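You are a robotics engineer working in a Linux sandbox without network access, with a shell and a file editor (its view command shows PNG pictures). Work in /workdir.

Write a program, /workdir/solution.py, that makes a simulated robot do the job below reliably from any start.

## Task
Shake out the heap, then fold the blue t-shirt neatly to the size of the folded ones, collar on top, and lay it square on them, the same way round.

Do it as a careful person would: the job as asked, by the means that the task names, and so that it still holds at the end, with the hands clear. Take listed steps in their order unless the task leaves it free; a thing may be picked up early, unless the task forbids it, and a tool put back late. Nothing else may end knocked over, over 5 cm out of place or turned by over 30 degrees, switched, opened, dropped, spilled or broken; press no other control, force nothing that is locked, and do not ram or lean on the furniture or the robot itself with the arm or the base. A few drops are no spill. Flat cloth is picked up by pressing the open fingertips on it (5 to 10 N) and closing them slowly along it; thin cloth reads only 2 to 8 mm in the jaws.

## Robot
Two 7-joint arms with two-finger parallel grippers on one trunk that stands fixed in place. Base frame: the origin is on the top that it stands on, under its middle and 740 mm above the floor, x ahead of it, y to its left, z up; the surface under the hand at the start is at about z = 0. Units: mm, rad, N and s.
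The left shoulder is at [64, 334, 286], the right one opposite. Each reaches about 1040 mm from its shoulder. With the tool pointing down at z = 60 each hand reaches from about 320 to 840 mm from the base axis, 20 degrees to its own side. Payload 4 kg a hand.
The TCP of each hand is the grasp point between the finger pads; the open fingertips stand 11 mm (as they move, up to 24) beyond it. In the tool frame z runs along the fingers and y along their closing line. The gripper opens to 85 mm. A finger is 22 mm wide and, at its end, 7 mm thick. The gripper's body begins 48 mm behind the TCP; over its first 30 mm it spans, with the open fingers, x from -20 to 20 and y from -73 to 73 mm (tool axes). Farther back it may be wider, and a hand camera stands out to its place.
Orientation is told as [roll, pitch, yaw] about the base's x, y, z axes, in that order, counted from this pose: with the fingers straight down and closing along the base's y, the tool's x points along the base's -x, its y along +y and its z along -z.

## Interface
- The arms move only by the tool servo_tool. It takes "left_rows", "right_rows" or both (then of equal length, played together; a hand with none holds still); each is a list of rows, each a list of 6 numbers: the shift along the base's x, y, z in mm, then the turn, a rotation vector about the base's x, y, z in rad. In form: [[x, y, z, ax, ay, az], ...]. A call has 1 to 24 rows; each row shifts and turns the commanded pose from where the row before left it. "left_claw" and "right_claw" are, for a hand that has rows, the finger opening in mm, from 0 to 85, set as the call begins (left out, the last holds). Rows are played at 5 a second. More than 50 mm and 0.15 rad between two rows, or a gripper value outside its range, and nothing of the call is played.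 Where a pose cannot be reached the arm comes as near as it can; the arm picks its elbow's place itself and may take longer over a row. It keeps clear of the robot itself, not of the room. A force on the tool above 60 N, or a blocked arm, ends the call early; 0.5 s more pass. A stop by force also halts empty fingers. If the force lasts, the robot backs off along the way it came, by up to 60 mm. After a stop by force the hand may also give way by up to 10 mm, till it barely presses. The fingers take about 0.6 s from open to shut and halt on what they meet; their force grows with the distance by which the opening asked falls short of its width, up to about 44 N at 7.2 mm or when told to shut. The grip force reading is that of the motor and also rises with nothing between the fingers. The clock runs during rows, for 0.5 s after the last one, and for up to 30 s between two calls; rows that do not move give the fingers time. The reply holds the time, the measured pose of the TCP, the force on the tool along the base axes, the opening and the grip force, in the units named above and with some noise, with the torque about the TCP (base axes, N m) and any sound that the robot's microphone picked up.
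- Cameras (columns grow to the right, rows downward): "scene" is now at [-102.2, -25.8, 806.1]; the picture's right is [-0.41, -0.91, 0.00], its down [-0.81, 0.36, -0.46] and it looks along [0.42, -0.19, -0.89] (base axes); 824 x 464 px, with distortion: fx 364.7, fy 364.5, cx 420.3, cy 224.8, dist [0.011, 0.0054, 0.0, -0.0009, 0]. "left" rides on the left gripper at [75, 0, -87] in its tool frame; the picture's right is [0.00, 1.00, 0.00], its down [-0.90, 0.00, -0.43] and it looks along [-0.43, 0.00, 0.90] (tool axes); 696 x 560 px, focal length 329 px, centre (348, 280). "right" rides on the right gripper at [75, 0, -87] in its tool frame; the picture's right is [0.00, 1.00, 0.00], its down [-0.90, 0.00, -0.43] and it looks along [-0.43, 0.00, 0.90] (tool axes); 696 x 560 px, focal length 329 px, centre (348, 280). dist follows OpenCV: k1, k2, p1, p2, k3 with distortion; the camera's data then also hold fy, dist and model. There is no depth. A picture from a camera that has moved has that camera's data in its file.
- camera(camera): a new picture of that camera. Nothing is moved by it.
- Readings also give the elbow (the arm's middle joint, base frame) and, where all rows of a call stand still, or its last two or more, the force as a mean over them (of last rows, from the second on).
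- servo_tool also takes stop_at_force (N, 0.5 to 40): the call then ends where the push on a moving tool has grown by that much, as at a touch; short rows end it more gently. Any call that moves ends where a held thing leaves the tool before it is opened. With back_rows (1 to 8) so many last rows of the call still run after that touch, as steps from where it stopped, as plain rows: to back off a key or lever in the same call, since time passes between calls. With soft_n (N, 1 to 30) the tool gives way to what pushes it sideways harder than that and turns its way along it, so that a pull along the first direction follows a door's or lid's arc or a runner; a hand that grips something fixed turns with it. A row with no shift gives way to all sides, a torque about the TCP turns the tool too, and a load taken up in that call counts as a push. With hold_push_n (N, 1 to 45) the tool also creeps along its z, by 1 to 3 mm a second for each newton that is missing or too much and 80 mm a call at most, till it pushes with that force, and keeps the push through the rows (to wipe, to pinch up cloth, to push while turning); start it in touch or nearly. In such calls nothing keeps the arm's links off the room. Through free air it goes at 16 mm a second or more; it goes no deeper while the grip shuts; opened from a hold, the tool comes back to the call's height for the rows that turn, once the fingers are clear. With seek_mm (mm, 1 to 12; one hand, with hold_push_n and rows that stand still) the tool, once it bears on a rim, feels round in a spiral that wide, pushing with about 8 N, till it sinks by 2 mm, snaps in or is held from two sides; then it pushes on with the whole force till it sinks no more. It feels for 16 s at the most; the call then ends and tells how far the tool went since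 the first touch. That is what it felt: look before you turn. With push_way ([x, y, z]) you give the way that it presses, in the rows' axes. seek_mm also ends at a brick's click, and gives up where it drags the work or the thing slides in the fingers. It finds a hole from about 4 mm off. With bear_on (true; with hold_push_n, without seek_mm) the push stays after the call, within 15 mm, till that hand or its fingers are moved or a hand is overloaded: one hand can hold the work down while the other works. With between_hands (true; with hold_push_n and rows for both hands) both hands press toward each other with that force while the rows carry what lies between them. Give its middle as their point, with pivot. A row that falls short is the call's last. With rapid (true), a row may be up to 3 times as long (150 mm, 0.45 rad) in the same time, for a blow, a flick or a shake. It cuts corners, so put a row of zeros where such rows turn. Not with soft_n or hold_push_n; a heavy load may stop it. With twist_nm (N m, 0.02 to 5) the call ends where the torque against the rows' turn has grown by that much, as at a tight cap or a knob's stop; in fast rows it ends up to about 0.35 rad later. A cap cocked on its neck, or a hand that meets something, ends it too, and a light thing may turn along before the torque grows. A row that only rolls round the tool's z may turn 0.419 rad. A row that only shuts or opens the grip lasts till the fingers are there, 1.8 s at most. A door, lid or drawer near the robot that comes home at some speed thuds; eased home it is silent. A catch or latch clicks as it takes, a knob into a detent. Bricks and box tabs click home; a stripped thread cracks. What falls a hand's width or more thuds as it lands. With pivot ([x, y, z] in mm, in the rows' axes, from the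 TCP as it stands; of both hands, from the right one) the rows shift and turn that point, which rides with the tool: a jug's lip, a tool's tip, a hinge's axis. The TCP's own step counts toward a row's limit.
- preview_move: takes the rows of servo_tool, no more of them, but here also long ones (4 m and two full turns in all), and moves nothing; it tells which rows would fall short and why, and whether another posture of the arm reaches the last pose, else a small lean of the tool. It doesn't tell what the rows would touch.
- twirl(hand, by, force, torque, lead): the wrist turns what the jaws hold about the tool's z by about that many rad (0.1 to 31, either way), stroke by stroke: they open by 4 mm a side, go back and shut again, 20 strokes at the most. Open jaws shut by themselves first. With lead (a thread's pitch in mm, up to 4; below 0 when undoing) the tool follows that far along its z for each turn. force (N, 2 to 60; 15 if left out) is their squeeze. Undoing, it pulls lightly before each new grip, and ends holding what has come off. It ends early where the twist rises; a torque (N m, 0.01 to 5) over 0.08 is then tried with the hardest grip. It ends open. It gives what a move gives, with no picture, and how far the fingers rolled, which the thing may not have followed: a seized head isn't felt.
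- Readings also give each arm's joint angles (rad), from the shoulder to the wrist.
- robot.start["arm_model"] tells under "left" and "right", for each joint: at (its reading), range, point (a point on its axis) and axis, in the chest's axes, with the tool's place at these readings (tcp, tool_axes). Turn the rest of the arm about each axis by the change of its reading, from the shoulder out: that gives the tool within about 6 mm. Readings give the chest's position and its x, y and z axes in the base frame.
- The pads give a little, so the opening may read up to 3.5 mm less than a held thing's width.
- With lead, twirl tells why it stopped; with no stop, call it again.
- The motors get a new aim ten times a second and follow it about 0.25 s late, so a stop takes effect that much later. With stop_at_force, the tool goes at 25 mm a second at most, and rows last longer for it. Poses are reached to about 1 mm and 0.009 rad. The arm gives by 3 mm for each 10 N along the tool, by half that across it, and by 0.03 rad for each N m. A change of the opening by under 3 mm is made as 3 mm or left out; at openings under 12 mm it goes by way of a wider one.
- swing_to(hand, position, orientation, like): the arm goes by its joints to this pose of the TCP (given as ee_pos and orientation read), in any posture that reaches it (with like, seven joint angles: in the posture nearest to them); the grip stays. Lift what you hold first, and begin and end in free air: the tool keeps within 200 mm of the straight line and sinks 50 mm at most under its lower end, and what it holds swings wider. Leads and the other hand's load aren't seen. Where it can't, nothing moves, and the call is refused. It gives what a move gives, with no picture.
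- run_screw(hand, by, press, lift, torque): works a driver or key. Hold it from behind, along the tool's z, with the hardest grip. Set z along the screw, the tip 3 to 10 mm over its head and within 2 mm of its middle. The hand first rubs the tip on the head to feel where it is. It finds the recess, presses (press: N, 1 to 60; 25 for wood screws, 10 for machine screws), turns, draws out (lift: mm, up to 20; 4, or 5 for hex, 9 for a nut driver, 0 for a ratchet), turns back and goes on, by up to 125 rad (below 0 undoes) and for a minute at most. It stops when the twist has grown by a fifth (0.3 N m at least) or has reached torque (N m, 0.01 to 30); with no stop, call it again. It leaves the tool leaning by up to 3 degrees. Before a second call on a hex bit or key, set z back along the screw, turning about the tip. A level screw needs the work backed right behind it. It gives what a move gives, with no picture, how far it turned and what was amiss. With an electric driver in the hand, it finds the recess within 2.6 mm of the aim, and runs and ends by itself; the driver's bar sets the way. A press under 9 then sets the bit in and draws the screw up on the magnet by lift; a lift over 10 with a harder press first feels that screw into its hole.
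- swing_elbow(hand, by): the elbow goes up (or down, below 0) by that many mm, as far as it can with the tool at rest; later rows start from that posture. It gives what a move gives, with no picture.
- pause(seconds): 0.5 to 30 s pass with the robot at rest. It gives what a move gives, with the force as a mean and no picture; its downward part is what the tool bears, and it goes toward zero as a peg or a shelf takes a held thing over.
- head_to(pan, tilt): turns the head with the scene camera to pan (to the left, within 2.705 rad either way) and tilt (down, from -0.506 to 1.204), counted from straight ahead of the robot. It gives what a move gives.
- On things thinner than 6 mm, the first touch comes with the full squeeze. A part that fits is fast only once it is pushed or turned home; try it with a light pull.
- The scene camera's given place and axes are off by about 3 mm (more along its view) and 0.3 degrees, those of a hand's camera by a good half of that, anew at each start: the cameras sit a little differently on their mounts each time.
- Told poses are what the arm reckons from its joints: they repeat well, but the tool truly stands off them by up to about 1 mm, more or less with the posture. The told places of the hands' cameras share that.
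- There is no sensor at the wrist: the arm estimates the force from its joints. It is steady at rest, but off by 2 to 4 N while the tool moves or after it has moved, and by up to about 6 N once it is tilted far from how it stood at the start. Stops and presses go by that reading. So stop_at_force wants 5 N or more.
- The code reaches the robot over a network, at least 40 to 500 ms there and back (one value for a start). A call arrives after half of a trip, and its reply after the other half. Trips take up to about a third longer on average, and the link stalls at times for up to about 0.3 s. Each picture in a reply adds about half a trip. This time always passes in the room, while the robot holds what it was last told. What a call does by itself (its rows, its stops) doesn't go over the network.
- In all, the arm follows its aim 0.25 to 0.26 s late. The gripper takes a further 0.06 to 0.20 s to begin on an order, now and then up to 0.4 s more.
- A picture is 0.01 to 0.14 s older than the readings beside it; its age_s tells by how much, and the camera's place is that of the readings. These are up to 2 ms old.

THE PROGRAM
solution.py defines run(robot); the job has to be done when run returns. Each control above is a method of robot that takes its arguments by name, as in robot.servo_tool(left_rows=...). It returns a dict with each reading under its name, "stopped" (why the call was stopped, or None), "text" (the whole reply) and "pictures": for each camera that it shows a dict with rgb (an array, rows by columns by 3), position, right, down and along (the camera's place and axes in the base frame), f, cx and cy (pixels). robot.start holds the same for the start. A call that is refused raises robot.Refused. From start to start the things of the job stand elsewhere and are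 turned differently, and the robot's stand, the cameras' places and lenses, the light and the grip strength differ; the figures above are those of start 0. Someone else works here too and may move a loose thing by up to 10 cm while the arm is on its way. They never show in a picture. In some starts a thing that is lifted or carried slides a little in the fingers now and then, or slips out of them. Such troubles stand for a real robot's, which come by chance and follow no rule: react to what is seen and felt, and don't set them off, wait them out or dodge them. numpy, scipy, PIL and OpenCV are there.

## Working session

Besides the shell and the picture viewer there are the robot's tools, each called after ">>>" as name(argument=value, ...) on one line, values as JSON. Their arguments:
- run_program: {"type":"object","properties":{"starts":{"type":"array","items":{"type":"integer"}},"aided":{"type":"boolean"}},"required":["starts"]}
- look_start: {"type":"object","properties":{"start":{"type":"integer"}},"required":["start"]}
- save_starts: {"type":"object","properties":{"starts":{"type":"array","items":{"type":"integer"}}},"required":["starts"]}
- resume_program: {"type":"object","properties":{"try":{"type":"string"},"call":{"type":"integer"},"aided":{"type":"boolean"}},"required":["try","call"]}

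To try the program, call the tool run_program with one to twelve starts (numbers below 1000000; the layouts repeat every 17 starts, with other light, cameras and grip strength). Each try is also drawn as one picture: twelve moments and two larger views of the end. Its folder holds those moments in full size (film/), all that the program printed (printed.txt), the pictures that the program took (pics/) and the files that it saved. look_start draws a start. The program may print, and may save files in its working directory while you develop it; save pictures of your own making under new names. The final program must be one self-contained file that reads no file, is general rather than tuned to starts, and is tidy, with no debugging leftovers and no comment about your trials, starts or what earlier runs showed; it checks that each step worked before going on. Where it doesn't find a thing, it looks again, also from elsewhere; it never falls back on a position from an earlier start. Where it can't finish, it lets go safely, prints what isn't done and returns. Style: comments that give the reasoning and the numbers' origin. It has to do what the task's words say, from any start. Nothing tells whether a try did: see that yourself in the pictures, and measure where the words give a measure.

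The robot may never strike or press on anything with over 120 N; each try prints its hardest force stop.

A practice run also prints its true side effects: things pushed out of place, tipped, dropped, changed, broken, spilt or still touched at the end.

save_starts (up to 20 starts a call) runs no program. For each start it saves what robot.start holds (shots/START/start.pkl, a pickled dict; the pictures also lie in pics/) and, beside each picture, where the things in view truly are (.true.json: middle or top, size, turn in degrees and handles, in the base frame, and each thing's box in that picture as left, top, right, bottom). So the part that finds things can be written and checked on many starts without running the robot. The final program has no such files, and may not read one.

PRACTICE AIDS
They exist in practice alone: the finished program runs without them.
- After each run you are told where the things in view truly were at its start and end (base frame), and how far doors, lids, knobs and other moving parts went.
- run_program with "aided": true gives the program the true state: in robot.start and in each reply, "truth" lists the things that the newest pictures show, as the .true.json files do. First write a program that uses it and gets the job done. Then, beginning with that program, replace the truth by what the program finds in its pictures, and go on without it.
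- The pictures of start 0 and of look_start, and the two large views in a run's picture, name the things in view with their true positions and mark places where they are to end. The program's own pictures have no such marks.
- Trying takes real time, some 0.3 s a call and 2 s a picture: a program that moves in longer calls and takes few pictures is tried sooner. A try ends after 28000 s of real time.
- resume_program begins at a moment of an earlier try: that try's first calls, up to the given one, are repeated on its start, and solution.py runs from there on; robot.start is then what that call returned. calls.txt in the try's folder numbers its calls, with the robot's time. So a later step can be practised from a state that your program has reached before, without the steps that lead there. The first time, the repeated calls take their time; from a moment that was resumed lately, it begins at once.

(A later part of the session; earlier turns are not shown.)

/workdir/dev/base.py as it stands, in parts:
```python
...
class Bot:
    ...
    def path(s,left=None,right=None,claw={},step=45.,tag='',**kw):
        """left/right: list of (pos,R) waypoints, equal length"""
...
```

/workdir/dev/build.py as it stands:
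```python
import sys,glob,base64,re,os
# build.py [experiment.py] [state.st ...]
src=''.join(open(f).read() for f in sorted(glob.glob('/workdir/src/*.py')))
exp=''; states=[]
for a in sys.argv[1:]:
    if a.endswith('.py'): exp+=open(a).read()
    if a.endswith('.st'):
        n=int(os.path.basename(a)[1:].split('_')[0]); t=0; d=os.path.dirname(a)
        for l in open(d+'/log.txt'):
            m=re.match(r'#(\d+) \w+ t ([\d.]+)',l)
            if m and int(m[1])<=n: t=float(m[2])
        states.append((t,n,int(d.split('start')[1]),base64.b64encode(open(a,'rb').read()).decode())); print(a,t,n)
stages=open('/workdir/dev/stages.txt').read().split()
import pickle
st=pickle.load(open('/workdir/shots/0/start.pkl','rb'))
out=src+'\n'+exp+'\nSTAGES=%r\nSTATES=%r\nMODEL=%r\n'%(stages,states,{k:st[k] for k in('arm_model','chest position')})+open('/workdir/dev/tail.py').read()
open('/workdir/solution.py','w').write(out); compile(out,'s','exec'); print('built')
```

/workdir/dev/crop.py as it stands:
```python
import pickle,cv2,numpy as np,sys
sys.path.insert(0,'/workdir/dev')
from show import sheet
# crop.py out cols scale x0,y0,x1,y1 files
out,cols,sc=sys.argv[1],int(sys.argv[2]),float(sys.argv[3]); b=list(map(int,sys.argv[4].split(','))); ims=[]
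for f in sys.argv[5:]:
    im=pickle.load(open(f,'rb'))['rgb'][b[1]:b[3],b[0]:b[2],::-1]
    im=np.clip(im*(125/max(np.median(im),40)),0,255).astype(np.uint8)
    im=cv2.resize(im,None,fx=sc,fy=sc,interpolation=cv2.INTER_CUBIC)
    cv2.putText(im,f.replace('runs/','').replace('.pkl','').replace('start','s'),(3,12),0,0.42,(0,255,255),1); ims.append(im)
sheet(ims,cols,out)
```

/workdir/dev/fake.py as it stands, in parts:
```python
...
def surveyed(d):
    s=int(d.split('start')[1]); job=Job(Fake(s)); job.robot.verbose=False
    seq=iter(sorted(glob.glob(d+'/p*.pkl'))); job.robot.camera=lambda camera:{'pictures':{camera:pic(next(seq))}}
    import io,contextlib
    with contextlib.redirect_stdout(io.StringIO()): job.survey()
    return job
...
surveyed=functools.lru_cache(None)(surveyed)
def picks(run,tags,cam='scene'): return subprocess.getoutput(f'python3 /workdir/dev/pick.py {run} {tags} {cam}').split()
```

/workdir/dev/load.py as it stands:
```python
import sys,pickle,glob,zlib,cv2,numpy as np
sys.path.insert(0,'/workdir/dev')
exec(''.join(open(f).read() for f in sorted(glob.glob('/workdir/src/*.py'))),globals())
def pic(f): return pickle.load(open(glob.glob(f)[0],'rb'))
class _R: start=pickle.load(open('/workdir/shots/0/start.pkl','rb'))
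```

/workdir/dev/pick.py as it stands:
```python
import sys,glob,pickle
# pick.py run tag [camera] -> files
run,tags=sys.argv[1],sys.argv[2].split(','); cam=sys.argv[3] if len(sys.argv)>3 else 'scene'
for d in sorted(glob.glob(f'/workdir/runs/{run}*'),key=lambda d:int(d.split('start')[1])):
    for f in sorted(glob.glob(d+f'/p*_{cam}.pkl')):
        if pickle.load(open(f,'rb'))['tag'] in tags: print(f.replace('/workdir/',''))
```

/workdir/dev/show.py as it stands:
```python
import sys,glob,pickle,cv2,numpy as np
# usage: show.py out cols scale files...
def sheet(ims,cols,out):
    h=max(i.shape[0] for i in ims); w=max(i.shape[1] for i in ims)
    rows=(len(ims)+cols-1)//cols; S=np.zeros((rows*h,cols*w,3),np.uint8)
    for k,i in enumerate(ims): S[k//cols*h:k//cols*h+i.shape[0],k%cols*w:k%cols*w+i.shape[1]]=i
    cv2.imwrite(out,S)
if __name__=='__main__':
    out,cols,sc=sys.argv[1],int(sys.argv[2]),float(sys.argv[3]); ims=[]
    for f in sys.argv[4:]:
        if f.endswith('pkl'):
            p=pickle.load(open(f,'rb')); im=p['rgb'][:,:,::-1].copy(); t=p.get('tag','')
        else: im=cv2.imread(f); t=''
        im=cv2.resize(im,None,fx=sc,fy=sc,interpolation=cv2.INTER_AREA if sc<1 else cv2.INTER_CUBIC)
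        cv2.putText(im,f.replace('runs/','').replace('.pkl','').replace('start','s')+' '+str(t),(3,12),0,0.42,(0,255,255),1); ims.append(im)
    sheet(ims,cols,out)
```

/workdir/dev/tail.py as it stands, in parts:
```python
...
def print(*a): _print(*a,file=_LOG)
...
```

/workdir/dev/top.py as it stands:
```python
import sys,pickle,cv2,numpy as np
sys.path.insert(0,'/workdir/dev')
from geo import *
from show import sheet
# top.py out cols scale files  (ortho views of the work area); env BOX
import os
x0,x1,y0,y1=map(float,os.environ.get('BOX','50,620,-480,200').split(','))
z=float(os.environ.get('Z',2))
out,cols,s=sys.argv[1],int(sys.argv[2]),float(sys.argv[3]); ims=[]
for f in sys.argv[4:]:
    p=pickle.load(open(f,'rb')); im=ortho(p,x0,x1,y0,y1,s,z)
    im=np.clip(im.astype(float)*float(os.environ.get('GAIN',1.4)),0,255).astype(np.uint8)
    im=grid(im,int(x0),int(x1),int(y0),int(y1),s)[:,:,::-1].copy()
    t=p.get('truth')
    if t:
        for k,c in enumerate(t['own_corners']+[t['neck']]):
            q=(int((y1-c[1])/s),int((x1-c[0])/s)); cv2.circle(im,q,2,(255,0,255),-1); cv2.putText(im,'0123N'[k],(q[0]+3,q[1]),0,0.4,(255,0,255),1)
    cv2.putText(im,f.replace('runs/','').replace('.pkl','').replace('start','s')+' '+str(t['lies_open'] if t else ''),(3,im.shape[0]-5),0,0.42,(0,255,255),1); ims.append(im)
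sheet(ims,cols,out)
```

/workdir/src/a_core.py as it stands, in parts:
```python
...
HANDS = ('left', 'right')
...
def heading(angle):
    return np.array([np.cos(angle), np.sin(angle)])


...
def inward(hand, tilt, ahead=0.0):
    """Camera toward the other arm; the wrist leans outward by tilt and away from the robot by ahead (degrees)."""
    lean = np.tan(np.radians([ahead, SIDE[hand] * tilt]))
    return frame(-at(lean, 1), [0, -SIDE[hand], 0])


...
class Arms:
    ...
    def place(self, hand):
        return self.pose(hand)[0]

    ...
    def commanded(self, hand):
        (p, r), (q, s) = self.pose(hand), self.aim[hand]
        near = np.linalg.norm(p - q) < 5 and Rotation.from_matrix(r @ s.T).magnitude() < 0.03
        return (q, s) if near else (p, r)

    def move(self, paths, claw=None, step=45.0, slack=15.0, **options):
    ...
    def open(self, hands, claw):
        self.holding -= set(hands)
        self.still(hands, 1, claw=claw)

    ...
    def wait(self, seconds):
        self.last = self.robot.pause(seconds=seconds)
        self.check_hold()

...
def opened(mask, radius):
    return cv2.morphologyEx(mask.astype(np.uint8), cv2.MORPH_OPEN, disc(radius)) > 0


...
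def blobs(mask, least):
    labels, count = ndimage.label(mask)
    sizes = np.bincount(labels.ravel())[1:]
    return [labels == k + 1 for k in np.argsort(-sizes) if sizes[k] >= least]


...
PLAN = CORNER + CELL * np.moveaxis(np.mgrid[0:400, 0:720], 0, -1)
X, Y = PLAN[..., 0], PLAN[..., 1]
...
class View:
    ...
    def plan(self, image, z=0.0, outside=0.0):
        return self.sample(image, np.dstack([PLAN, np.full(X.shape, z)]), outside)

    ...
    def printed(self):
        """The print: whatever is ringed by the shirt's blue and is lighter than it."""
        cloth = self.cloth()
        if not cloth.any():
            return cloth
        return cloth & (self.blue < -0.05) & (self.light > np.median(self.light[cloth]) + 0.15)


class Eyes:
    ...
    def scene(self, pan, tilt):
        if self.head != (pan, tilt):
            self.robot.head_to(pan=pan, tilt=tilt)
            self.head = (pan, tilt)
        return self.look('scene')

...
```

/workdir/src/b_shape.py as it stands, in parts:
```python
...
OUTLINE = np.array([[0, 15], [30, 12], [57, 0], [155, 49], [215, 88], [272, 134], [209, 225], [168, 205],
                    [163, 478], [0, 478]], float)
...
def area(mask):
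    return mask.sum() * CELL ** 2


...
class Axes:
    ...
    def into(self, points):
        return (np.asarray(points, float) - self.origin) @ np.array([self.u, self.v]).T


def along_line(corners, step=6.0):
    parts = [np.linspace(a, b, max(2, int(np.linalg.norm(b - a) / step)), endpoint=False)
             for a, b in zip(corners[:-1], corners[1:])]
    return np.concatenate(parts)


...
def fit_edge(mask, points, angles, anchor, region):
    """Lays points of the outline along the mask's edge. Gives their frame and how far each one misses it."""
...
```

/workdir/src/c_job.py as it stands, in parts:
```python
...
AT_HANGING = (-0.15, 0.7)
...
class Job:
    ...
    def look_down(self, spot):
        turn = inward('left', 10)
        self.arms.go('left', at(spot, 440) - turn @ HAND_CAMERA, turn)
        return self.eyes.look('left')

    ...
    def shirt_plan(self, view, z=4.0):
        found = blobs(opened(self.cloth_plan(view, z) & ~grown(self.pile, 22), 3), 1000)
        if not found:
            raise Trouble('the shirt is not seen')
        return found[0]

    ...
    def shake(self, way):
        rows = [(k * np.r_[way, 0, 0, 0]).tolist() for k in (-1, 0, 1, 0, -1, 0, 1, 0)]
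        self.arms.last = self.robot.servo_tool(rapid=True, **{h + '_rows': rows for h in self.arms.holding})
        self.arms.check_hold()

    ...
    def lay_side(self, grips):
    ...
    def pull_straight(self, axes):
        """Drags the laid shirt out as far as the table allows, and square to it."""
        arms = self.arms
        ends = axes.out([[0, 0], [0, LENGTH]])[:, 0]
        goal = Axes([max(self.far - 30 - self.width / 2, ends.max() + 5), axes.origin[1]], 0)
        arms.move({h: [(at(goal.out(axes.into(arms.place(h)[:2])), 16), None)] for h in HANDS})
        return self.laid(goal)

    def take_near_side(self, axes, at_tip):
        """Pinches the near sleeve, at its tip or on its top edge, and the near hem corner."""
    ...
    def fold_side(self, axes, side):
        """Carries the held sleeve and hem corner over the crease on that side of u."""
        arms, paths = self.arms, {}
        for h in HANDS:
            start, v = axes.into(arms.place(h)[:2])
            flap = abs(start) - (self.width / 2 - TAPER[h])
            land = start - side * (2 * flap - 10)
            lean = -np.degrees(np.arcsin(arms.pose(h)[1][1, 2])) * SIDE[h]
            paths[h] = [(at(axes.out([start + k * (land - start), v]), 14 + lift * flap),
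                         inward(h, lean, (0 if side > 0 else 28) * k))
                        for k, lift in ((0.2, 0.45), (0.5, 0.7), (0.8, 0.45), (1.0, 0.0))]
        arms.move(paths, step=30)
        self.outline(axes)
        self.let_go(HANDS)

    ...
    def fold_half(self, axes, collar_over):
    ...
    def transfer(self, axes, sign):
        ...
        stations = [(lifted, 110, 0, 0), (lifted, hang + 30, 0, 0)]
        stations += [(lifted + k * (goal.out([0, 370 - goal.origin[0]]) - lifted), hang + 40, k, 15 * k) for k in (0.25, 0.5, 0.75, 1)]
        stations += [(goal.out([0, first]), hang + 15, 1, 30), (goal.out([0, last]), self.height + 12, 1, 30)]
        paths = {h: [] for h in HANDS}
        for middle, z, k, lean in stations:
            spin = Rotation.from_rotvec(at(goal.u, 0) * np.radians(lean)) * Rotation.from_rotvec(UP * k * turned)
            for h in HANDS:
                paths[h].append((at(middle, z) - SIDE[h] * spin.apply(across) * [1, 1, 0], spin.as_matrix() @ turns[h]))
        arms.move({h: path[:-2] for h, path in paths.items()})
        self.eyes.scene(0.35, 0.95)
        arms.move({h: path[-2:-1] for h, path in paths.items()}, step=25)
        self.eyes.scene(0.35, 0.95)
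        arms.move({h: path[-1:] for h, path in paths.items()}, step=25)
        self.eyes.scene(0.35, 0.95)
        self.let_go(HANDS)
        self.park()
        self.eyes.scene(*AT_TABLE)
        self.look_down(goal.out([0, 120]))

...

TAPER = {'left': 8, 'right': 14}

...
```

```bash
cd /workdir && cat > /tmp/t.py <<'E'
exec(open('dev/fake.py').read())
NECK=along_line(np.concatenate([[[-110,27]],OUTLINE[2:0:-1]*[-1,1],OUTLINE[:3],[[110,27]]]),3.0)
fs=picks('02[234]','lay_side,pull_straight,take_near_side')
good=[]
for f in fs:
    p=pic(f); t=p['truth']
    if t['lies_open']<0.74: continue
    job=surveyed(f.rsplit('/',1)[0]); view=View(p,job.eyes.table_hue['scene']); shirt=job.shirt_plan(view)
    N=np.array(t['neck'][:2]); near=np.linalg.norm(PLAN-N,axis=2)<110
    axes,m=fit_edge(shirt,NECK,np.arange(-12,13,4),OUTLINE[2]*[-1,1],near)
    print(f,p['tag'],t['lies_open'],'N in axes',axes.into(N),round(np.degrees(axes.angle),1),np.abs(m).mean().round(1),area((view.plan(view.printed())>0.5)&shirt))
    good.append(f)
open('/tmp/good.txt','w').write(' '.join(good))
E
python3 /tmp/t.py
```

```text
runs/023_start0/p120_scene.pkl lay_side 0.81 N in axes [-3.  14.5] 5.6 1.3 9396.0
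runs/023_start0/p124_scene.pkl take_near_side 0.78 N in axes [-2.5 14. ] 7.2 1.3 8672.0
runs/023_start1/p121_scene.pkl take_near_side 0.74 N in axes [-21.2  18. ] -7.2 2.7 0.0
runs/023_start1/p132_scene.pkl lay_side 0.79 N in axes [-30.8  60. ] 3.8 4.4 8308.0
runs/023_start2/p093_scene.pkl lay_side 0.8 N in axes [-28.3  13.7] -11.3 3.5 0.0
runs/023_start2/p097_scene.pkl take_near_side 0.79 N in axes [-28.4   8.4] -11.1 3.4 0.0
runs/023_start2/p108_scene.pkl lay_side 0.91 N in axes [-11.6  11.8] 0.3 1.2 9628.0
runs/023_start2/p112_scene.pkl take_near_side 0.91 N in axes [-11.1  11.3] 2.7 1.4 9248.0
runs/023_start2/p123_scene.pkl lay_side 0.83 N in axes [-12.6  21.8] -10.3 4.1 0.0
runs/023_start2/p125_scene.pkl pull_straight 0.84 N in axes [-10.6  14.9] 5.3 3.2 0.0
runs/023_start2/p131_scene.pkl take_near_side 0.78 N in axes [-126.  -66.] -18.0 5.7 0.0
runs/024_start3/p130_scene.pkl lay_side 0.76 N in axes [7.8 1.8] 4.9 2.5 8972.0
runs/024_start3/p145_scene.pkl lay_side 0.79 N in axes [-23.2   1.6] -14.2 4.5 0.0
runs/024_start3/p149_scene.pkl take_near_side 0.82 N in axes [-21.5   2.1] -12.5 4.6 0.0
runs/024_start3/p160_scene.pkl lay_side 0.8 N in axes [8.6 3.7] 6.9 1.5 7672.0
runs/024_start3/p175_scene.pkl lay_side 0.76 N in axes [-11.3   3.7] -10.7 1.3 0.0
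runs/024_start3/p179_scene.pkl take_near_side 0.77 N in axes [-9.3  4.3] -8.9 1.3 0.0
runs/024_start3/p190_scene.pkl lay_side 0.76 N in axes [15.   5.2] 3.9 1.5 8116.0
runs/023_start3/p115_scene.pkl lay_side 0.82 N in axes [4.5 2.1] 9.4 2.1 9072.0
runs/023_start3/p119_scene.pkl take_near_side 0.76 N in axes [3.9 2.4] 9.7 2.1 7996.0
runs/023_start3/p130_scene.pkl lay_side 0.75 N in axes [45.9 40. ] 1.9 3.1 0.0
runs/024_start5/p061_scene.pkl lay_side 0.81 N in axes [-10.1  15.4] 4.3 1.7 9508.0
runs/024_start5/p065_scene.pkl take_near_side 0.75 N in axes [-8.2 14.9] 4.3 2.3 7532.0
runs/024_start5/p076_scene.pkl lay_side 0.83 N in axes [-16.7  17.3] -5.5 2.8 0.0
runs/024_start5/p080_scene.pkl take_near_side 0.87 N in axes [-16.8  17.6] -2.4 2.1 0.0
runs/024_start5/p091_scene.pkl lay_side 0.85 N in axes [-5.2 17.4] 0.9 1.2 9496.0
runs/024_start5/p095_scene.pkl take_near_side 0.84 N in axes [-4.7 17. ] 2.8 1.3 9360.0
runs/024_start5/p106_scene.pkl lay_side 0.8 N in axes [-19.6  17.2] -4.7 2.1 0.0
runs/024_start5/p110_scene.pkl take_near_side 0.8 N in axes [-18.9  17.4] -3.3 2.2 0.0
runs/024_start5/p121_scene.pkl lay_side 0.78 N in axes [-0.6 17.6] 2.7 1.8 8796.0
runs/024_start5/p125_scene.pkl take_near_side 0.78 N in axes [ 0.2 17.1] 4.1 1.8 8420.0
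runs/024_start5/p136_scene.pkl lay_side 0.79 N in axes [-20.3  17.4] -7.8 2.0 0.0
runs/024_start5/p140_scene.pkl take_near_side 0.83 N in axes [-18.8  18.2] -5.3 1.9 0.0
runs/023_start9/p090_scene.pkl lay_side 0.81 N in axes [5.5 7.1] 7.4 4.0 9340.0
runs/023_start9/p094_scene.pkl take_near_side 0.83 N in axes [4.7 8.4] 6.5 3.8 8948.0
runs/023_start9/p105_scene.pkl lay_side 0.89 N in axes [-12.3  10.1] -1.9 3.1 0.0
runs/023_start9/p107_scene.pkl pull_straight 0.9 N in axes [-10.6  10.3] -1.9 2.7 0.0
runs/023_start9/p113_scene.pkl take_near_side 0.76 N in axes [-126.9  -89.8] -11.0 17.4 0.0
runs/023_start12/p088_scene.pkl lay_side 0.8 N in axes [1.1 6.1] 6.0 2.7 9040.0
runs/023_start12/p092_scene.pkl take_near_side 0.8 N in axes [2.1 5.9] 7.7 3.2 8804.0
runs/023_start12/p103_scene.pkl lay_side 0.85 N in axes [-8.5  7.1] 0.9 2.0 0.0
runs/023_start12/p105_scene.pkl pull_straight 0.86 N in axes [-7.9  7.1] -1.8 1.6 0.0Traceback (most recent call last):
  File "/tmp/t.py", line 10, in <module>
    axes,m=fit_edge(shirt,NECK,np.arange(-12,13,4),OUTLINE[2]*[-1,1],near)
           ~~~~~~~~^^^^^^^^^^^^^^^^^^^^^^^^^^^^^^^^^^^^^^^^^^^^^^^^^^^^^^^
  File "<string>", line 391, in fit_edge
Trouble: the shirt has no edge where it was laid
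```

```bash
cd /workdir && cp -r src dev/src_v4 && python3 - <<'E'
import re
s=open('src/c_job.py').read()
s=s.replace("flap = abs(start) - (self.width / 2 - TAPER[h])","flap = abs(start) - (self.width / 2 - TAPER[h]) - side * SHIFT[h]")
s=s.replace("TAPER = {'left': 8, 'right': 14}","TAPER = {'left': 6, 'right': 28}\nSHIFT = {'left': -20, 'right': -5}")
s=s.replace("""        arms.move({h: path[:-2] for h, path in paths.items()})
        self.eyes.scene(0.35, 0.95)
        arms.move({h: path[-2:-1] for h, path in paths.items()}, step=25)
        self.eyes.scene(0.35, 0.95)
        arms.move({h: path[-1:] for h, path in paths.items()}, step=25)
        self.eyes.scene(0.35, 0.95)
""","""        arms.move({h: path[:-1] for h, path in paths.items()})
        arms.move({h: path[-1:] for h, path in paths.items()}, step=25)
""")
open('src/c_job.py','w').write(s)
s=open('dev/top.py').read()
s=s.replace("    cv2.putText(im,f.replace","""    for a in p.get('alltruth') or []:
        if a['name'].startswith('folded') and a['centre'][2]>20:
            an=np.radians(a['yaw']); e1=np.array([np.cos(an),np.sin(an)])*a['size'][0]/2; e2=np.array([-np.sin(an),np.cos(an)])*a['size'][1]/2
            q=np.array([np.array(a['centre'][:2])+i*e1+j*e2 for i,j in((1,1),(1,-1),(-1,-1),(-1,1))])
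            cv2.polylines(im,[np.c_[(y1-q[:,1])/s,(x1-q[:,0])/s].astype(np.int32)],True,(0,0,255),1)
    cv2.putText(im,f.replace""")
open('dev/top.py','w').write(s)
E
cat > dev/f1.py <<'E'
def experiment(job, grips):
    axes, misses, front = job.lay_side(grips)
    axes, misses, front = job.pull_straight(axes)
    job.fold_side(axes, 1)
    job.look_down(axes.out([0, 60]))
    job.take_near_side(axes, True)
    job.fold_side(axes, -1)
    job.transfer(job.fold_half(axes, False), 1)
E
python3 dev/build.py dev/f1.py runs/024_start13/s087_lay_side.st
```

```text
runs/024_start13/s087_lay_side.st 183.7 87
built
```

>>> resume_program(try="024_start13", call=87, aided=true)

```text
start 13: the program ran to its end; ended at 304 s after 50 calls; force stops 0; side effects: none; picture: runs/025_start13/film.png
truly, at the start (base frame, mm): blue t-shirt middle [234.0, -219.0, 36.0], its own corners (two of the hem, then the upper outer ends) [[312.0, -222.0, 2.0], [232.0, -244.0, 5.0], [232.0, -120.0, 1.0], [295.0, -290.0, 2.0]], the middle of its top edge [148.0, -165.0, 5.0], 17% lying open; white bead middle [245.0, -540.0, 23.0], turned 90.0 degrees; lure parts board middle [150.0, -570.0, 14.0], turned 90.0 degrees
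truly, at the end (base frame, mm): blue t-shirt middle [374.0, 301.0, 56.0], its own corners (two of the hem, then the upper outer ends) [[266.0, 240.0, 42.0], [258.0, 385.0, 42.0], [366.0, 309.0, 46.0], [343.0, 281.0, 65.0]], the middle of its top edge [261.0, 306.0, 45.0], 27% lying open; folded blue t-shirt middle [379.0, 291.0, 31.0], turned 91.0 degrees; folded blue t-shirt middle [370.0, 288.0, 10.0], turned 88.0 degrees; white bead middle [245.0, -540.0, 23.0], turned 90.0 degrees; red bead middle [245.0, -600.0, 23.0], turned 90.0 degrees; lure propeller middle [183.0, -570.0, 26.0], turned 90.0 degrees
calls 137 t 303.3 real 1534
```

```bash
cd /workdir; cat > dev/res.sh <<'E'
#!/bin/bash
# res.sh run : strip, package and result of a run
d=$(ls -d runs/$1*); 
grep -A2 '^outline' $d/log.txt | grep -v '^--'; grep -E '^(corners|laid|near|check)' $d/log.txt
python3 - $d <<'P'
import sys,glob,pickle
f=sorted(glob.glob(sys.argv[1]+'/p*_left.pkl'))[-1]; p=pickle.load(open(f,'rb'))
for t in p['alltruth'][:2]: print(t)
P
BOX=240,620,-300,200 Z=12 GAIN=1.5 python3 dev/top.py /tmp/r1.png 3 0.9 $(python3 dev/pick.py $1 fold_half,transfer left | head -2)
BOX=180,560,100,480 Z=60 GAIN=1.5 python3 dev/top.py /tmp/r2.png 1 0.9 $(ls $d/p*_left.pkl | tail -1)
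python3 - <<'P'
import cv2,numpy as np
a,b=cv2.imread('/tmp/r1.png'),cv2.imread('/tmp/r2.png'); cv2.imwrite('/tmp/a.png',np.hstack([a[:,:a.shape[1]*2//3],b]))
P
E
chmod +x dev/res.sh; dev/res.sh 025
```

```text
outline v -4.0 480.0 
   near [ -91. -154. -194. -216. -236. -240. -212. -168. -166. -166. -168. -168. -168. -168. -168. -166.] 
   far  [ 41.  22. -20.  70.  82.  88.  90.  92.  92.  92.  92.  90.  90.  88.  84.  82.]
outline v 2.0 488.0 
   near [ -91. -108. -112. -114. -112. -110. -110. -108. -106. -102.  -98.  -96.  -92.  -86.  -80.  -76.] 
   far  [81. 82. 86. 90. 32. 88. 94. 94. 94. 94. 94. 92. 92. 92. 90. 88.]
outline v 4.0 488.0 
   near [ -91. -106. -112. -114. -112. -110. -110. -108. -104. -100.  -96.  -94.  -90.  -86.  -78.  -72.] 
   far  [83. 86. 88. 92. 96. 94. 96. 98. 96. 98. 98. 96. 96. 96. 96. 94.]
outline v 11.0 210.0 
   near [-100. -104. -104. -106. -105. -107.] 
   far  [-81.   2.  20. 103. 109. 115.]
outline v -15.0 211.0 
   near [ -75. -101. -107. -106. -106. -108. -107.] 
   far  [ 71.  98.  96. 100. 105. 109. 113.]
laid [395.9  69.9] -1.3 print 0.0 near/collar/sleeve [4. 7. 7.] grips [array([184.6,  83.9]), array([145.5, 449.5])]
laid [423.5  70. ] 0.1 print 0.0 near/collar/sleeve [3. 8. 6.] grips [array([181.3,  84.9]), array([141.9, 449.7])]
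near {'left': array([-227.4,  150.1]), 'right': array([-151.4,  468.9])}
corners {'left': array([-65.8, 467.8]), 'right': array([ 69. , 464.3])}
corners {'left': array([-78.8, 193.5]), 'right': array([ 85.6, 197.9])}
{'name': 'blue t-shirt', 'centre': [374.0, 301.0, 56.0], 'corners': [[484.0, 208.0, 58.0], [482.0, 401.0, 58.0], [263.0, 402.0, 30.0], [279.0, 194.0, 54.0]], 'top_z': 84.0, 'own_corners': [[266.0, 240.0, 42.0], [258.0, 385.0, 42.0], [366.0, 309.0, 46.0], [343.0, 281.0, 65.0]], 'lies_open': 0.27, 'neck': [261.0, 306.0, 45.0]}
{'name': 'folded blue t-shirt', 'centre': [379.0, 291.0, 31.0], 'size': [215.0, 244.0, 21.0], 'yaw': 91.0, 'tilt': 0, 'foot_top_z': [21.0, 41.0]}
```

View /tmp/a.png

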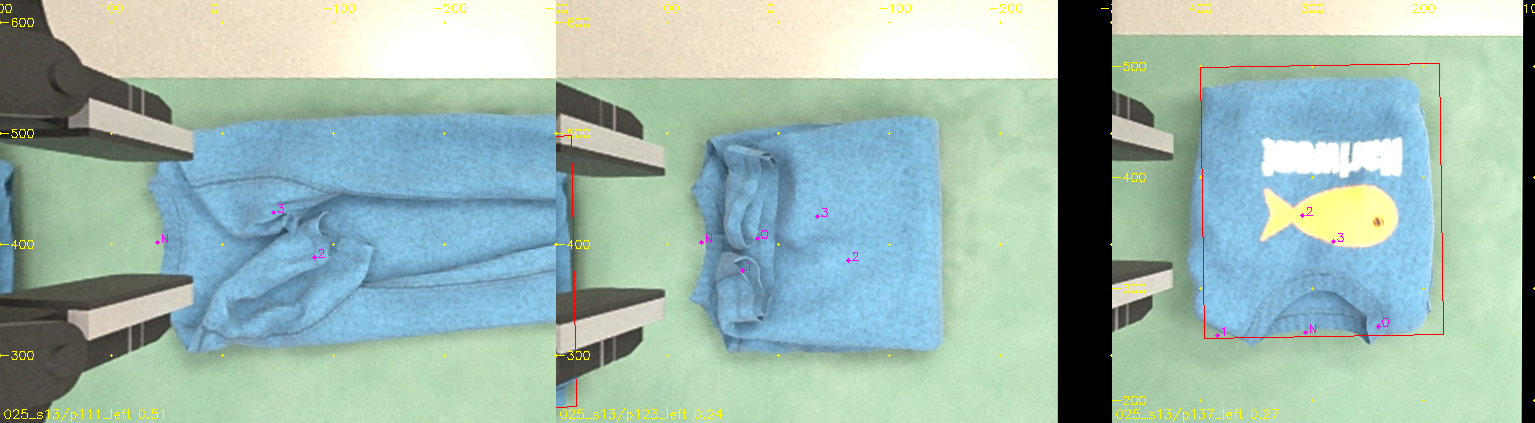

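```bash
cd /workdir && cat > /tmp/t.py <<'E'
exec(open('dev/fake.py').read())
for run in ('022','023','024'):
    fs=picks(run,'hold_side,lay_side')
    for a,b in zip(fs,fs[1:]):
        p,q=pic(a),pic(b)
        if p['tag']!='hold_side' or q['tag']!='lay_side': continue
        c=np.array(p['truth']['own_corners']); k=2+np.argmin(c[2:,2]); hk=np.argmin(c[:2,2]); d=np.array(q['truth']['own_corners']); N=np.array(q['truth']['neck'])
        print(a[5:-10],'tip',c[k],'hem',c[hk],'neck',p['truth']['neck'],'-> tip-neck',(d[k]-N)[:2],'hem-neck',(d[hk]-N)[:2],q['truth']['lies_open'])
E
python3 /tmp/t.py; grep -n "def lay_side" -A16 dev/src_v3/c_job.py;  grep -n "def lay_side" -A16 dev/src_v2/c_job.py
```

```text
023_start0/p116 tip [420. -34.  96.] hem [ 395. -393.  251.] neck [383.0, 84.0, 354.0] -> tip-neck [-253. -131.] hem-neck [-108. -492.] 0.81
023_start1/p113 tip [456.  -8. 109.] hem [ 424. -362.  229.] neck [355.0, 49.0, 345.0] -> tip-neck [-175. -100.] hem-neck [-116. -437.] 0.73
023_start1/p128 tip [428. -36.  99.] hem [ 357. -340.  195.] neck [379.0, 28.0, 334.0] -> tip-neck [-239.  -40.] hem-neck [-173. -363.] 0.79
023_start2/p089 tip [418. -17. 102.] hem [ 397. -369.  251.] neck [363.0, 78.0, 359.0] -> tip-neck [-251. -113.] hem-neck [-111. -464.] 0.8
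023_start2/p104 tip [426.  -5.  67.] hem [ 416. -366.  181.] neck [392.0, 96.0, 329.0] -> tip-neck [-157.  -98.] hem-neck [-159. -469.] 0.91
023_start2/p119 tip [456.  54. 117.] hem [ 352. -292.  186.] neck [366.0, 53.0, 357.0] -> tip-neck [-225.  -73.] hem-neck [-197. -393.] 0.83
023_start3/p111 tip [424. -70.  96.] hem [ 460. -204.  326.] neck [386.0, 71.0, 341.0] -> tip-neck [-239. -148.] hem-neck [ -75. -494.] 0.82
023_start3/p126 tip [409. -60.  62.] hem [ 396. -384.  174.] neck [453.0, 9.0, 306.0] -> tip-neck [-151.  -62.] hem-neck [ -43. -356.] 0.75
023_start5/p086 tip [448. -59. 189.] hem [ 394. -357.  514.] neck [372.0, 66.0, 348.0] -> tip-neck [-121. -123.] hem-neck [ 145. -426.] 0.43
023_start9/p086 tip [435. -37. 101.] hem [ 360. -369.  232.] neck [383.0, 83.0, 350.0] -> tip-neck [-221. -142.] hem-neck [-136. -488.] 0.81
023_start9/p101 tip [440. -10.  60.] hem [ 421. -356.  179.] neck [398.0, 82.0, 310.0] -> tip-neck [-146. -104.] hem-neck [-126. -468.] 0.89
023_start12/p084 tip [440. -45.  93.] hem [ 359. -386.  248.] neck [369.0, 70.0, 341.0] -> tip-neck [-223. -149.] hem-neck [-114. -483.] 0.8
023_start12/p099 tip [417. -38.  56.] hem [ 419. -364.  203.] neck [421.0, 55.0, 306.0] -> tip-neck [-138. -115.] hem-neck [-109. -450.] 0.85
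023_start13/p113 tip [425. -18.  88.] hem [ 405. -370.  241.] neck [362.0, 86.0, 341.0] -> tip-neck [-241. -127.] hem-neck [-133. -474.] 0.84
023_start13/p128 tip [440.   0.  83.] hem [ 403. -346.  170.] neck [389.0, 76.0, 335.0] -> tip-neck [-210. -119.] hem-neck [-160. -448.] 0.88
024_start3/p126 tip [425. -44.  93.] hem [ 388. -350.  260.] neck [396.0, 78.0, 345.0] -> tip-neck [-221. -144.] hem-neck [ -83. -465.] 0.76
024_start3/p141 tip [445. -23.  60.] hem [ 405. -346.  173.] neck [381.0, 75.0, 294.0] -> tip-neck [-117.  -78.] hem-neck [-111. -423.] 0.79
024_start3/p156 tip [458.   5.  85.] hem [ 367. -325.  184.] neck [380.0, 77.0, 319.0] -> tip-neck [-165. -133.] hem-neck [-144. -451.] 0.8
024_start3/p171 tip [456.   5. 140.] hem [ 387. -312.  194.] neck [399.0, 104.0, 380.0] -> tip-neck [-140.  -88.] hem-neck [-200. -417.] 0.76
024_start3/p186 tip [453. -32. 147.] hem [ 374. -345.  238.] neck [408.0, 74.0, 382.0] -> tip-neck [-149.  -98.] hem-neck [-158. -425.] 0.76
024_start5/p057 tip [425. -27.  95.] hem [ 384. -375.  242.] neck [376.0, 87.0, 354.0] -> tip-neck [-163. -115.] hem-neck [-122. -483.] 0.81
024_start5/p072 tip [434.   8.  90.] hem [ 416. -357.  187.] neck [360.0, 58.0, 335.0] -> tip-neck [-218. -119.] hem-neck [-161. -465.] 0.83
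024_start5/p087 tip [440.  10.  87.] hem [ 416. -354.  182.] neck [398.0, 88.0, 345.0] -> tip-neck [-192. -122.] hem-neck [-161. -458.] 0.85
024_start5/p102 tip [430. -24. 117.] hem [ 438. -345.  192.] neck [418.0, 92.0, 341.0] -> tip-neck [-125. -131.] hem-neck [-165. -456.] 0.8
024_start5/p117 tip [445.  16. 116.] hem [ 394. -337.  192.] neck [390.0, 81.0, 360.0] -> tip-neck [-126.  -86.] hem-neck [-173. -442.] 0.78
024_start5/p132 tip [454.   8. 118.] hem [ 413. -347.  196.] neck [380.0, 82.0, 348.0] -> tip-neck [-139.  -98.] hem-neck [-154. -448.] 0.79
024_start5/p174 tip [459. -31. 169.] hem [ 427. -355.  280.] neck [343.0, 62.0, 362.0] -> tip-neck [ -79. -111.] hem-neck [ -58. -424.] 0.67
024_start5/p189 tip [451. -20. 142.] hem [ 414. -359.  222.] neck [429.0, 54.0, 382.0] -> tip-neck [-171. -100.] hem-neck [-156. -437.] 0.71
024_start5/p204 tip [474. -32. 144.] hem [ 420. -353.  230.] neck [389.0, 73.0, 327.0] -> tip-neck [ -92. -116.] hem-neck [-100. -427.] 0.7
024_start13/p057 tip [440. -13.  94.] hem [ 419. -366.  239.] neck [350.0, 72.0, 346.0] -> tip-neck [-156. -102.] hem-neck [-112. -460.] 0.78
024_start13/p072 tip [415. -12.  77.] hem [ 423. -361.  176.] neck [426.0, 89.0, 330.0] -> tip-neck [-239. -129.] hem-neck [-162. -466.] 0.88
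024_start13/p087 tip [442.  -5.  90.] hem [ 418. -350.  187.] neck [410.0, 90.0, 330.0] -> tip-neck [-209. -131.] hem-neck [-146. -459.] 0.86
207:    def lay_side(self, grips):
208-        arms = self.arms
209-        collar = min(Y[self.pile].min() - 15, self.right + LENGTH + 35)
210-        nearest, ahead = {'left': 90, 'right': 195}, {'left': 0.04, 'right': 0.075}
211-        paths, foot = {}, np.clip(self.far - 435, 90, 125)
212-        for h, (u, v) in grips.items():
213-            drop = u + OUTLINE[:, 0].max()
214-            stations = [(foot + s, drop - s) for s in (-30, 20, 90, 200, drop - 16)]
215-            paths[h] = [([max(x, nearest[h]), collar - v, z], inward(h, 15 + z / 20, ahead[h] * z - 10)) for x, z in stations]
216-        arms.move(paths)
217-        return self.laid(np.array([foot + 290, collar - 25]))
218-
219-    def laid(self, neck):
220-        view = self.eyes.scene(*AT_TABLE)
221-        shirt = self.shirt_plan(view)
222-        axes, misses = fit_edge(shirt, np.r_[COLLAR_EDGE, NEAR_EDGE], np.arange(-16, 17, 4), np.linalg.norm(PLAN - neck, axis=2) < 75)
223-        printed = area((view.plan(view.printed()) > 0.5) & shirt)
```

```bash
cd /workdir && cat > dev/f2.py <<'E'
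def experiment(job, grips):
    arms=job.arms
    def see(tag):
        job.eyes.scene(*AT_HANGING); c=np.array(job.robot.truth['own_corners']); print('SEE',tag,c.tolist(),job.robot.truth['neck'],arms.place('left'))
    home={h:arms.commanded(h) for h in HANDS}
    arms.wait(2); see('wait')
    job.shake([0,0,110]); see('vertical'); 
    job.shake([90,0,0]); arms.wait(1); see('horizontal')
    arms.move({h:[(home[h][0],inward(h,40,35))] for h in HANDS}); job.shake([0,0,60]); see('wrist away')
    arms.move({h:[(home[h][0],inward(h,40,-35))] for h in HANDS}); job.shake([0,0,60]); see('wrist toward')
    arms.move({h:[(home[h][0],inward(h,40,0))] for h in HANDS})
    # brush
    z={'left':home['left'][0][2]-125,'right':home['right'][0][2]-125}
    arms.move({h:[([230,home[h][0][1],z[h]+70],inward(h,40,20)),([300,home[h][0][1],z[h]],inward(h,40,15)),([480,home[h][0][1],z[h]-10],inward(h,40,5))] for h in HANDS}); see('brushed')
    arms.move({h:[home[h]] for h in HANDS}); arms.wait(1); see('after brush')
    job.shake([0,0,60]); see('shaken')
E
python3 dev/build.py dev/f2.py runs/024_start13/s087_lay_side.st
```

```text
runs/024_start13/s087_lay_side.st 183.7 87
built
```

>>> resume_program(try="024_start13", call=87, aided=true)

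```text
start 13: the program ran to its end; ended at 223 s after 21 calls; force stops 0; side effects: shop tee is still touched; picture: runs/026_start13/film.png
truly, at the start (base frame, mm): blue t-shirt middle [234.0, -219.0, 36.0], its own corners (two of the hem, then the upper outer ends) [[312.0, -222.0, 2.0], [232.0, -244.0, 5.0], [232.0, -120.0, 1.0], [295.0, -290.0, 2.0]], the middle of its top edge [148.0, -165.0, 5.0], 17% lying open; white bead middle [245.0, -540.0, 23.0], turned 90.0 degrees; lure parts board middle [150.0, -570.0, 14.0], turned 90.0 degrees
truly, at the end (base frame, mm): blue t-shirt middle [402.0, -103.0, 332.0], its own corners (two of the hem, then the upper outer ends) [[399.0, -347.0, 497.0], [412.0, -351.0, 184.0], [434.0, -11.0, 85.0], [367.0, 30.0, 515.0]], the middle of its top edge [419.0, 91.0, 330.0], 13% lying open
calls 108 t 222.7 real 199
```

```bash
cd /workdir; grep -E 'SEE|Trouble' runs/026*/log.txt; python3 dev/crop.py /tmp/a.png 4 1.2 270,0,580,400 runs/026*/p*_scene.pkl
```

```text
SEE wait [[398.0, -346.0, 498.0], [417.0, -350.0, 187.0], [442.0, -5.0, 90.0], [368.0, 33.0, 519.0]] [410.0, 90.0, 330.0] [399.6  30.7 544. ]
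SEE vertical [[398.0, -346.0, 498.0], [416.0, -350.0, 187.0], [442.0, -8.0, 89.0], [367.0, 33.0, 519.0]] [412.0, 90.0, 330.0] [399.7  31.  544.1]
SEE horizontal [[398.0, -346.0, 499.0], [418.0, -351.0, 188.0], [452.0, -6.0, 90.0], [367.0, 33.0, 519.0]] [413.0, 91.0, 330.0] [399.3  31.  544.2]
SEE wrist away [[395.0, -346.0, 498.0], [413.0, -352.0, 186.0], [439.0, -6.0, 87.0], [360.0, 16.0, 528.0]] [402.0, 92.0, 329.0] [399.6  31.  543.6]
SEE wrist toward [[399.0, -347.0, 498.0], [423.0, -351.0, 189.0], [450.0, -11.0, 91.0], [376.0, 37.0, 507.0]] [423.0, 92.0, 334.0] [400.1  31.1 544.8]
SEE brushed [[480.0, -347.0, 361.0], [484.0, -350.0, 49.0], [456.0, -30.0, 1.0], [446.0, 29.0, 382.0]] [502.0, 89.0, 195.0] [480.5  31.3 409.1]
SEE after brush [[399.0, -348.0, 497.0], [412.0, -351.0, 184.0], [429.0, -10.0, 85.0], [367.0, 29.0, 516.0]] [417.0, 92.0, 330.0] [400.1  30.3 544.5]
SEE shaken [[399.0, -348.0, 497.0], [412.0, -351.0, 184.0], [431.0, -12.0, 85.0], [367.0, 30.0, 515.0]] [420.0, 91.0, 330.0] [399.5  30.5 544.2]
```

View /tmp/a.png

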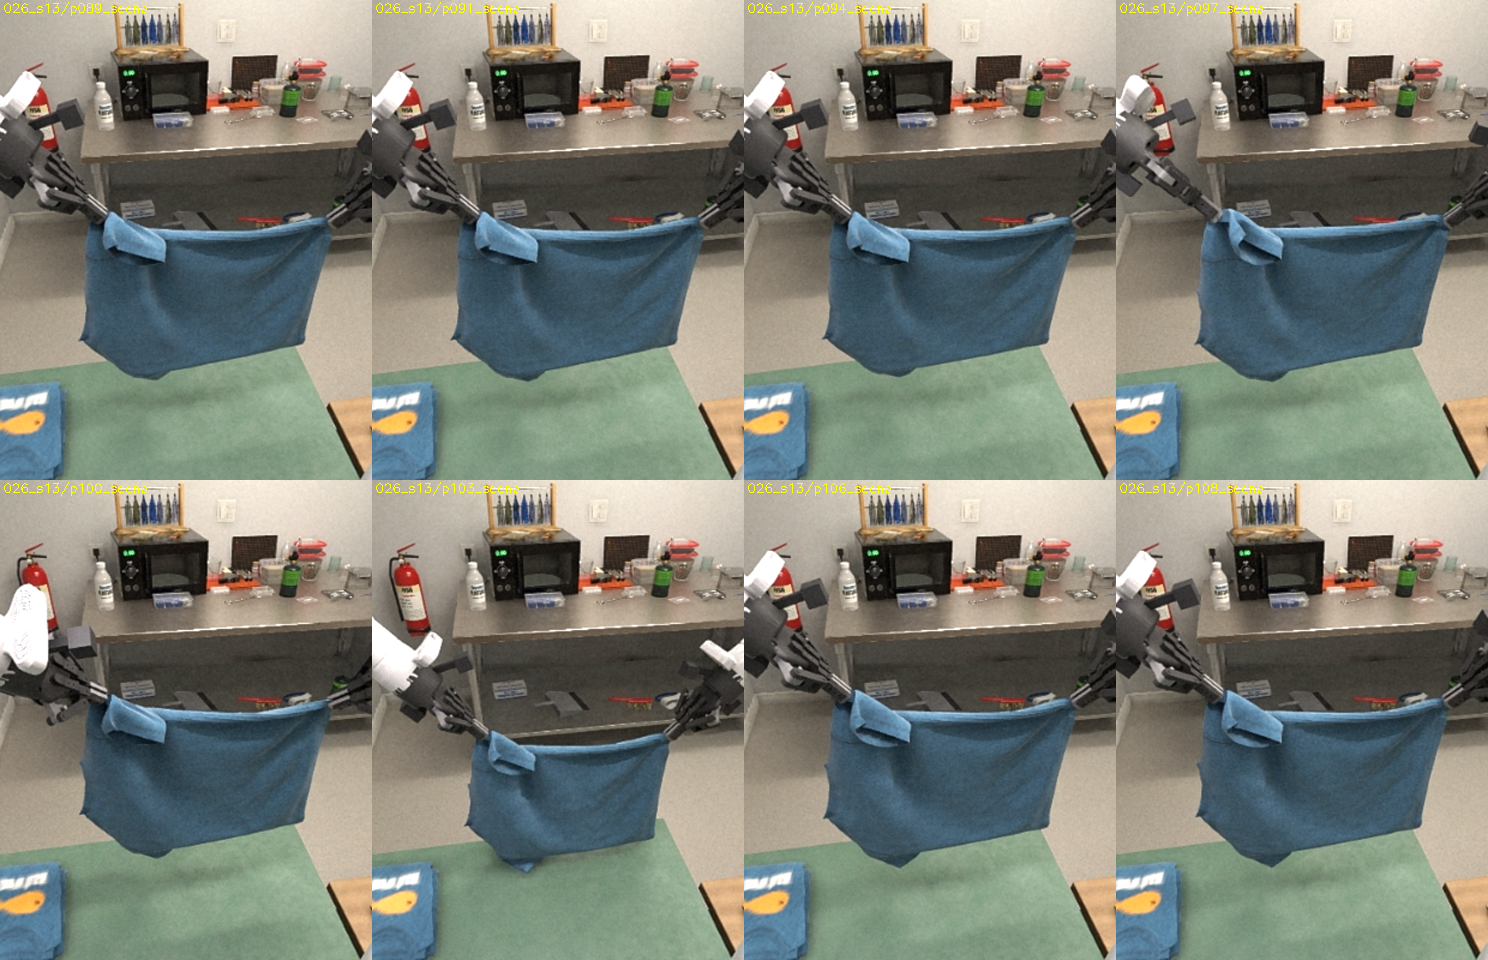

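```bash
cd /workdir && cat > /tmp/t.py <<'E'
exec(open('dev/fake.py').read())
seen=set()
for d in sorted(glob.glob('runs/02[234]_start*'),key=lambda d:int(d.split('start')[1])):
    s=int(d.split('start')[1])
    if s in seen: continue
    seen.add(s)
    job=surveyed(d); H=job.eyes.table_hue
    fs=sorted(glob.glob(d+'/p*.pkl'))[:4]
    sc,l0,r0,l1=[View(pic(f),H[f.split('_')[-1][:-4]]) for f in fs]
    T=[t for t in pic(fs[0])['alltruth'] if t['name'].startswith('folded')]; T=max(T,key=lambda t:t['centre'][2])
    c=np.array(T['centre'][:2]); a=np.radians(T['yaw']-90); R=np.array([heading(a),heading(a+np.pi/2)])
    near=np.linalg.norm(PLAN-c,axis=2)<150
    out=[]
    for v in (sc,l1):
        w=v.plan(v.printed(),41)*near; out.append(R@((PLAN*w[...,None]).sum((0,1))/w.sum()-c))
    def edges(v):
        t=v.plan(v.table); top=blobs(opened(t>0.5,3),1000)[0]
        cols=(Y[0]>job.right+30)&(Y[0]<job.right+200); rows=(X[:,0]>job.far-150)&(X[:,0]<job.far-30)
        far=np.median((np.where(top,X,-1e3).max(0))[cols]); right=np.median(np.where(top,Y,1e3).min(1)[rows]); return np.array([far,right])
    print(s,'print sc',out[0],'hand',out[1],'diff',out[0]-out[1],'edges sc',edges(sc),'right cam',edges(r0),'diff',edges(sc)-edges(r0),'h',job.height,'pile miny',Y[job.pile].min(),T['centre'],T['yaw'])
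E
python3 /tmp/t.py; python3 dev/show.py /tmp/a.png 3 0.7 runs/024_start13/p004_scene.pkl runs/024_start13/p005_left.pkl runs/024_start13/p006_right.pkl runs/024_start3/p004_scene.pkl runs/024_start3/p005_left.pkl runs/024_start3/p006_right.pkl
```

```text
0 print sc [37.1 -5.8] hand [35.  -7.6] diff [2.1 1.7] edges sc [ 556. -424.] right cam [ 550. -430.] diff [6. 6.] h 42.0 pile miny 186.0 [379.0, 307.0, 31.0] 100.0
1 print sc [38.3 -6.4] hand [38.  -8.9] diff [0.3 2.5] edges sc [ 558. -422.] right cam [ 552. -430.] diff [6. 8.] h 41.0 pile miny 76.0 [348.0, 193.0, 31.0] 99.0
2 print sc [42.6 -8.9] hand [33.8 -9.8] diff [8.8 0.9] edges sc [ 562. -430.] right cam [ 554. -430.] diff [8. 0.] h 52.0 pile miny 188.0 [384.0, 298.0, 31.0] 85.0
3 print sc [ 31.5 -20.2] hand [36.  -8.8] diff [ -4.5 -11.4] edges sc [ 500. -386.] right cam [ 502. -388.] diff [-2.  2.] h 25.0 pile miny 264.0 [276.0, 384.0, 31.0] 89.0
5 print sc [40.8 -4.2] hand [31.2 -6. ] diff [9.7 1.8] edges sc [ 560. -424.] right cam [ 552. -430.] diff [8. 6.] h 54.0 pile miny 130.0 [376.0, 249.0, 31.0] 101.0
6 print sc [ 32.7 -16.6] hand [30.8 -7.2] diff [ 1.9 -9.4] edges sc [ 546. -432.] right cam [ 552. -430.] diff [-6. -2.] h 37.0 pile miny 66.0 [315.0, 194.0, 31.0] 74.0
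7 print sc [29.1 -9.6] hand [ 33.7 -13. ] diff [-4.7  3.4] edges sc [ 546. -422.] right cam [ 552. -430.] diff [-6.  8.] h 35.0 pile miny 190.0 [331.0, 308.0, 31.0] 79.0
9 print sc [35.4 -8.6] hand [33.6 -9.8] diff [1.8 1.2] edges sc [ 552. -424.] right cam [ 550. -432.] diff [2. 8.] h 45.0 pile miny 120.0 [332.0, 232.0, 31.0] 83.0
10 print sc [36.2 -2.7] hand [ 34.1 -10. ] diff [2.2 7.2] edges sc [ 504. -374.] right cam [ 500. -382.] diff [4. 8.] h 47.0 pile miny 132.0 [333.0, 239.0, 31.0] 94.0
12 print sc [ 35.1 -15.2] hand [31.8 -7.7] diff [ 3.3 -7.5] edges sc [ 552. -432.] right cam [ 552. -430.] diff [ 0. -2.] h 43.0 pile miny 126.0 [348.0, 243.0, 31.0] 93.0
13 print sc [35.5 -8.8] hand [34.4 -9.9] diff [1.  1.1] edges sc [ 554. -428.] right cam [ 552. -430.] diff [2. 2.] h 42.0 pile miny 180.0 [374.0, 291.0, 31.0] 91.0
16 print sc [31.3 -0.7] hand [34.  -8.7] diff [-2.7  8. ] edges sc [ 552. -424.] right cam [ 552. -426.] diff [0. 2.] h 38.0 pile miny 98.0 [329.0, 203.0, 31.0] 81.0
```

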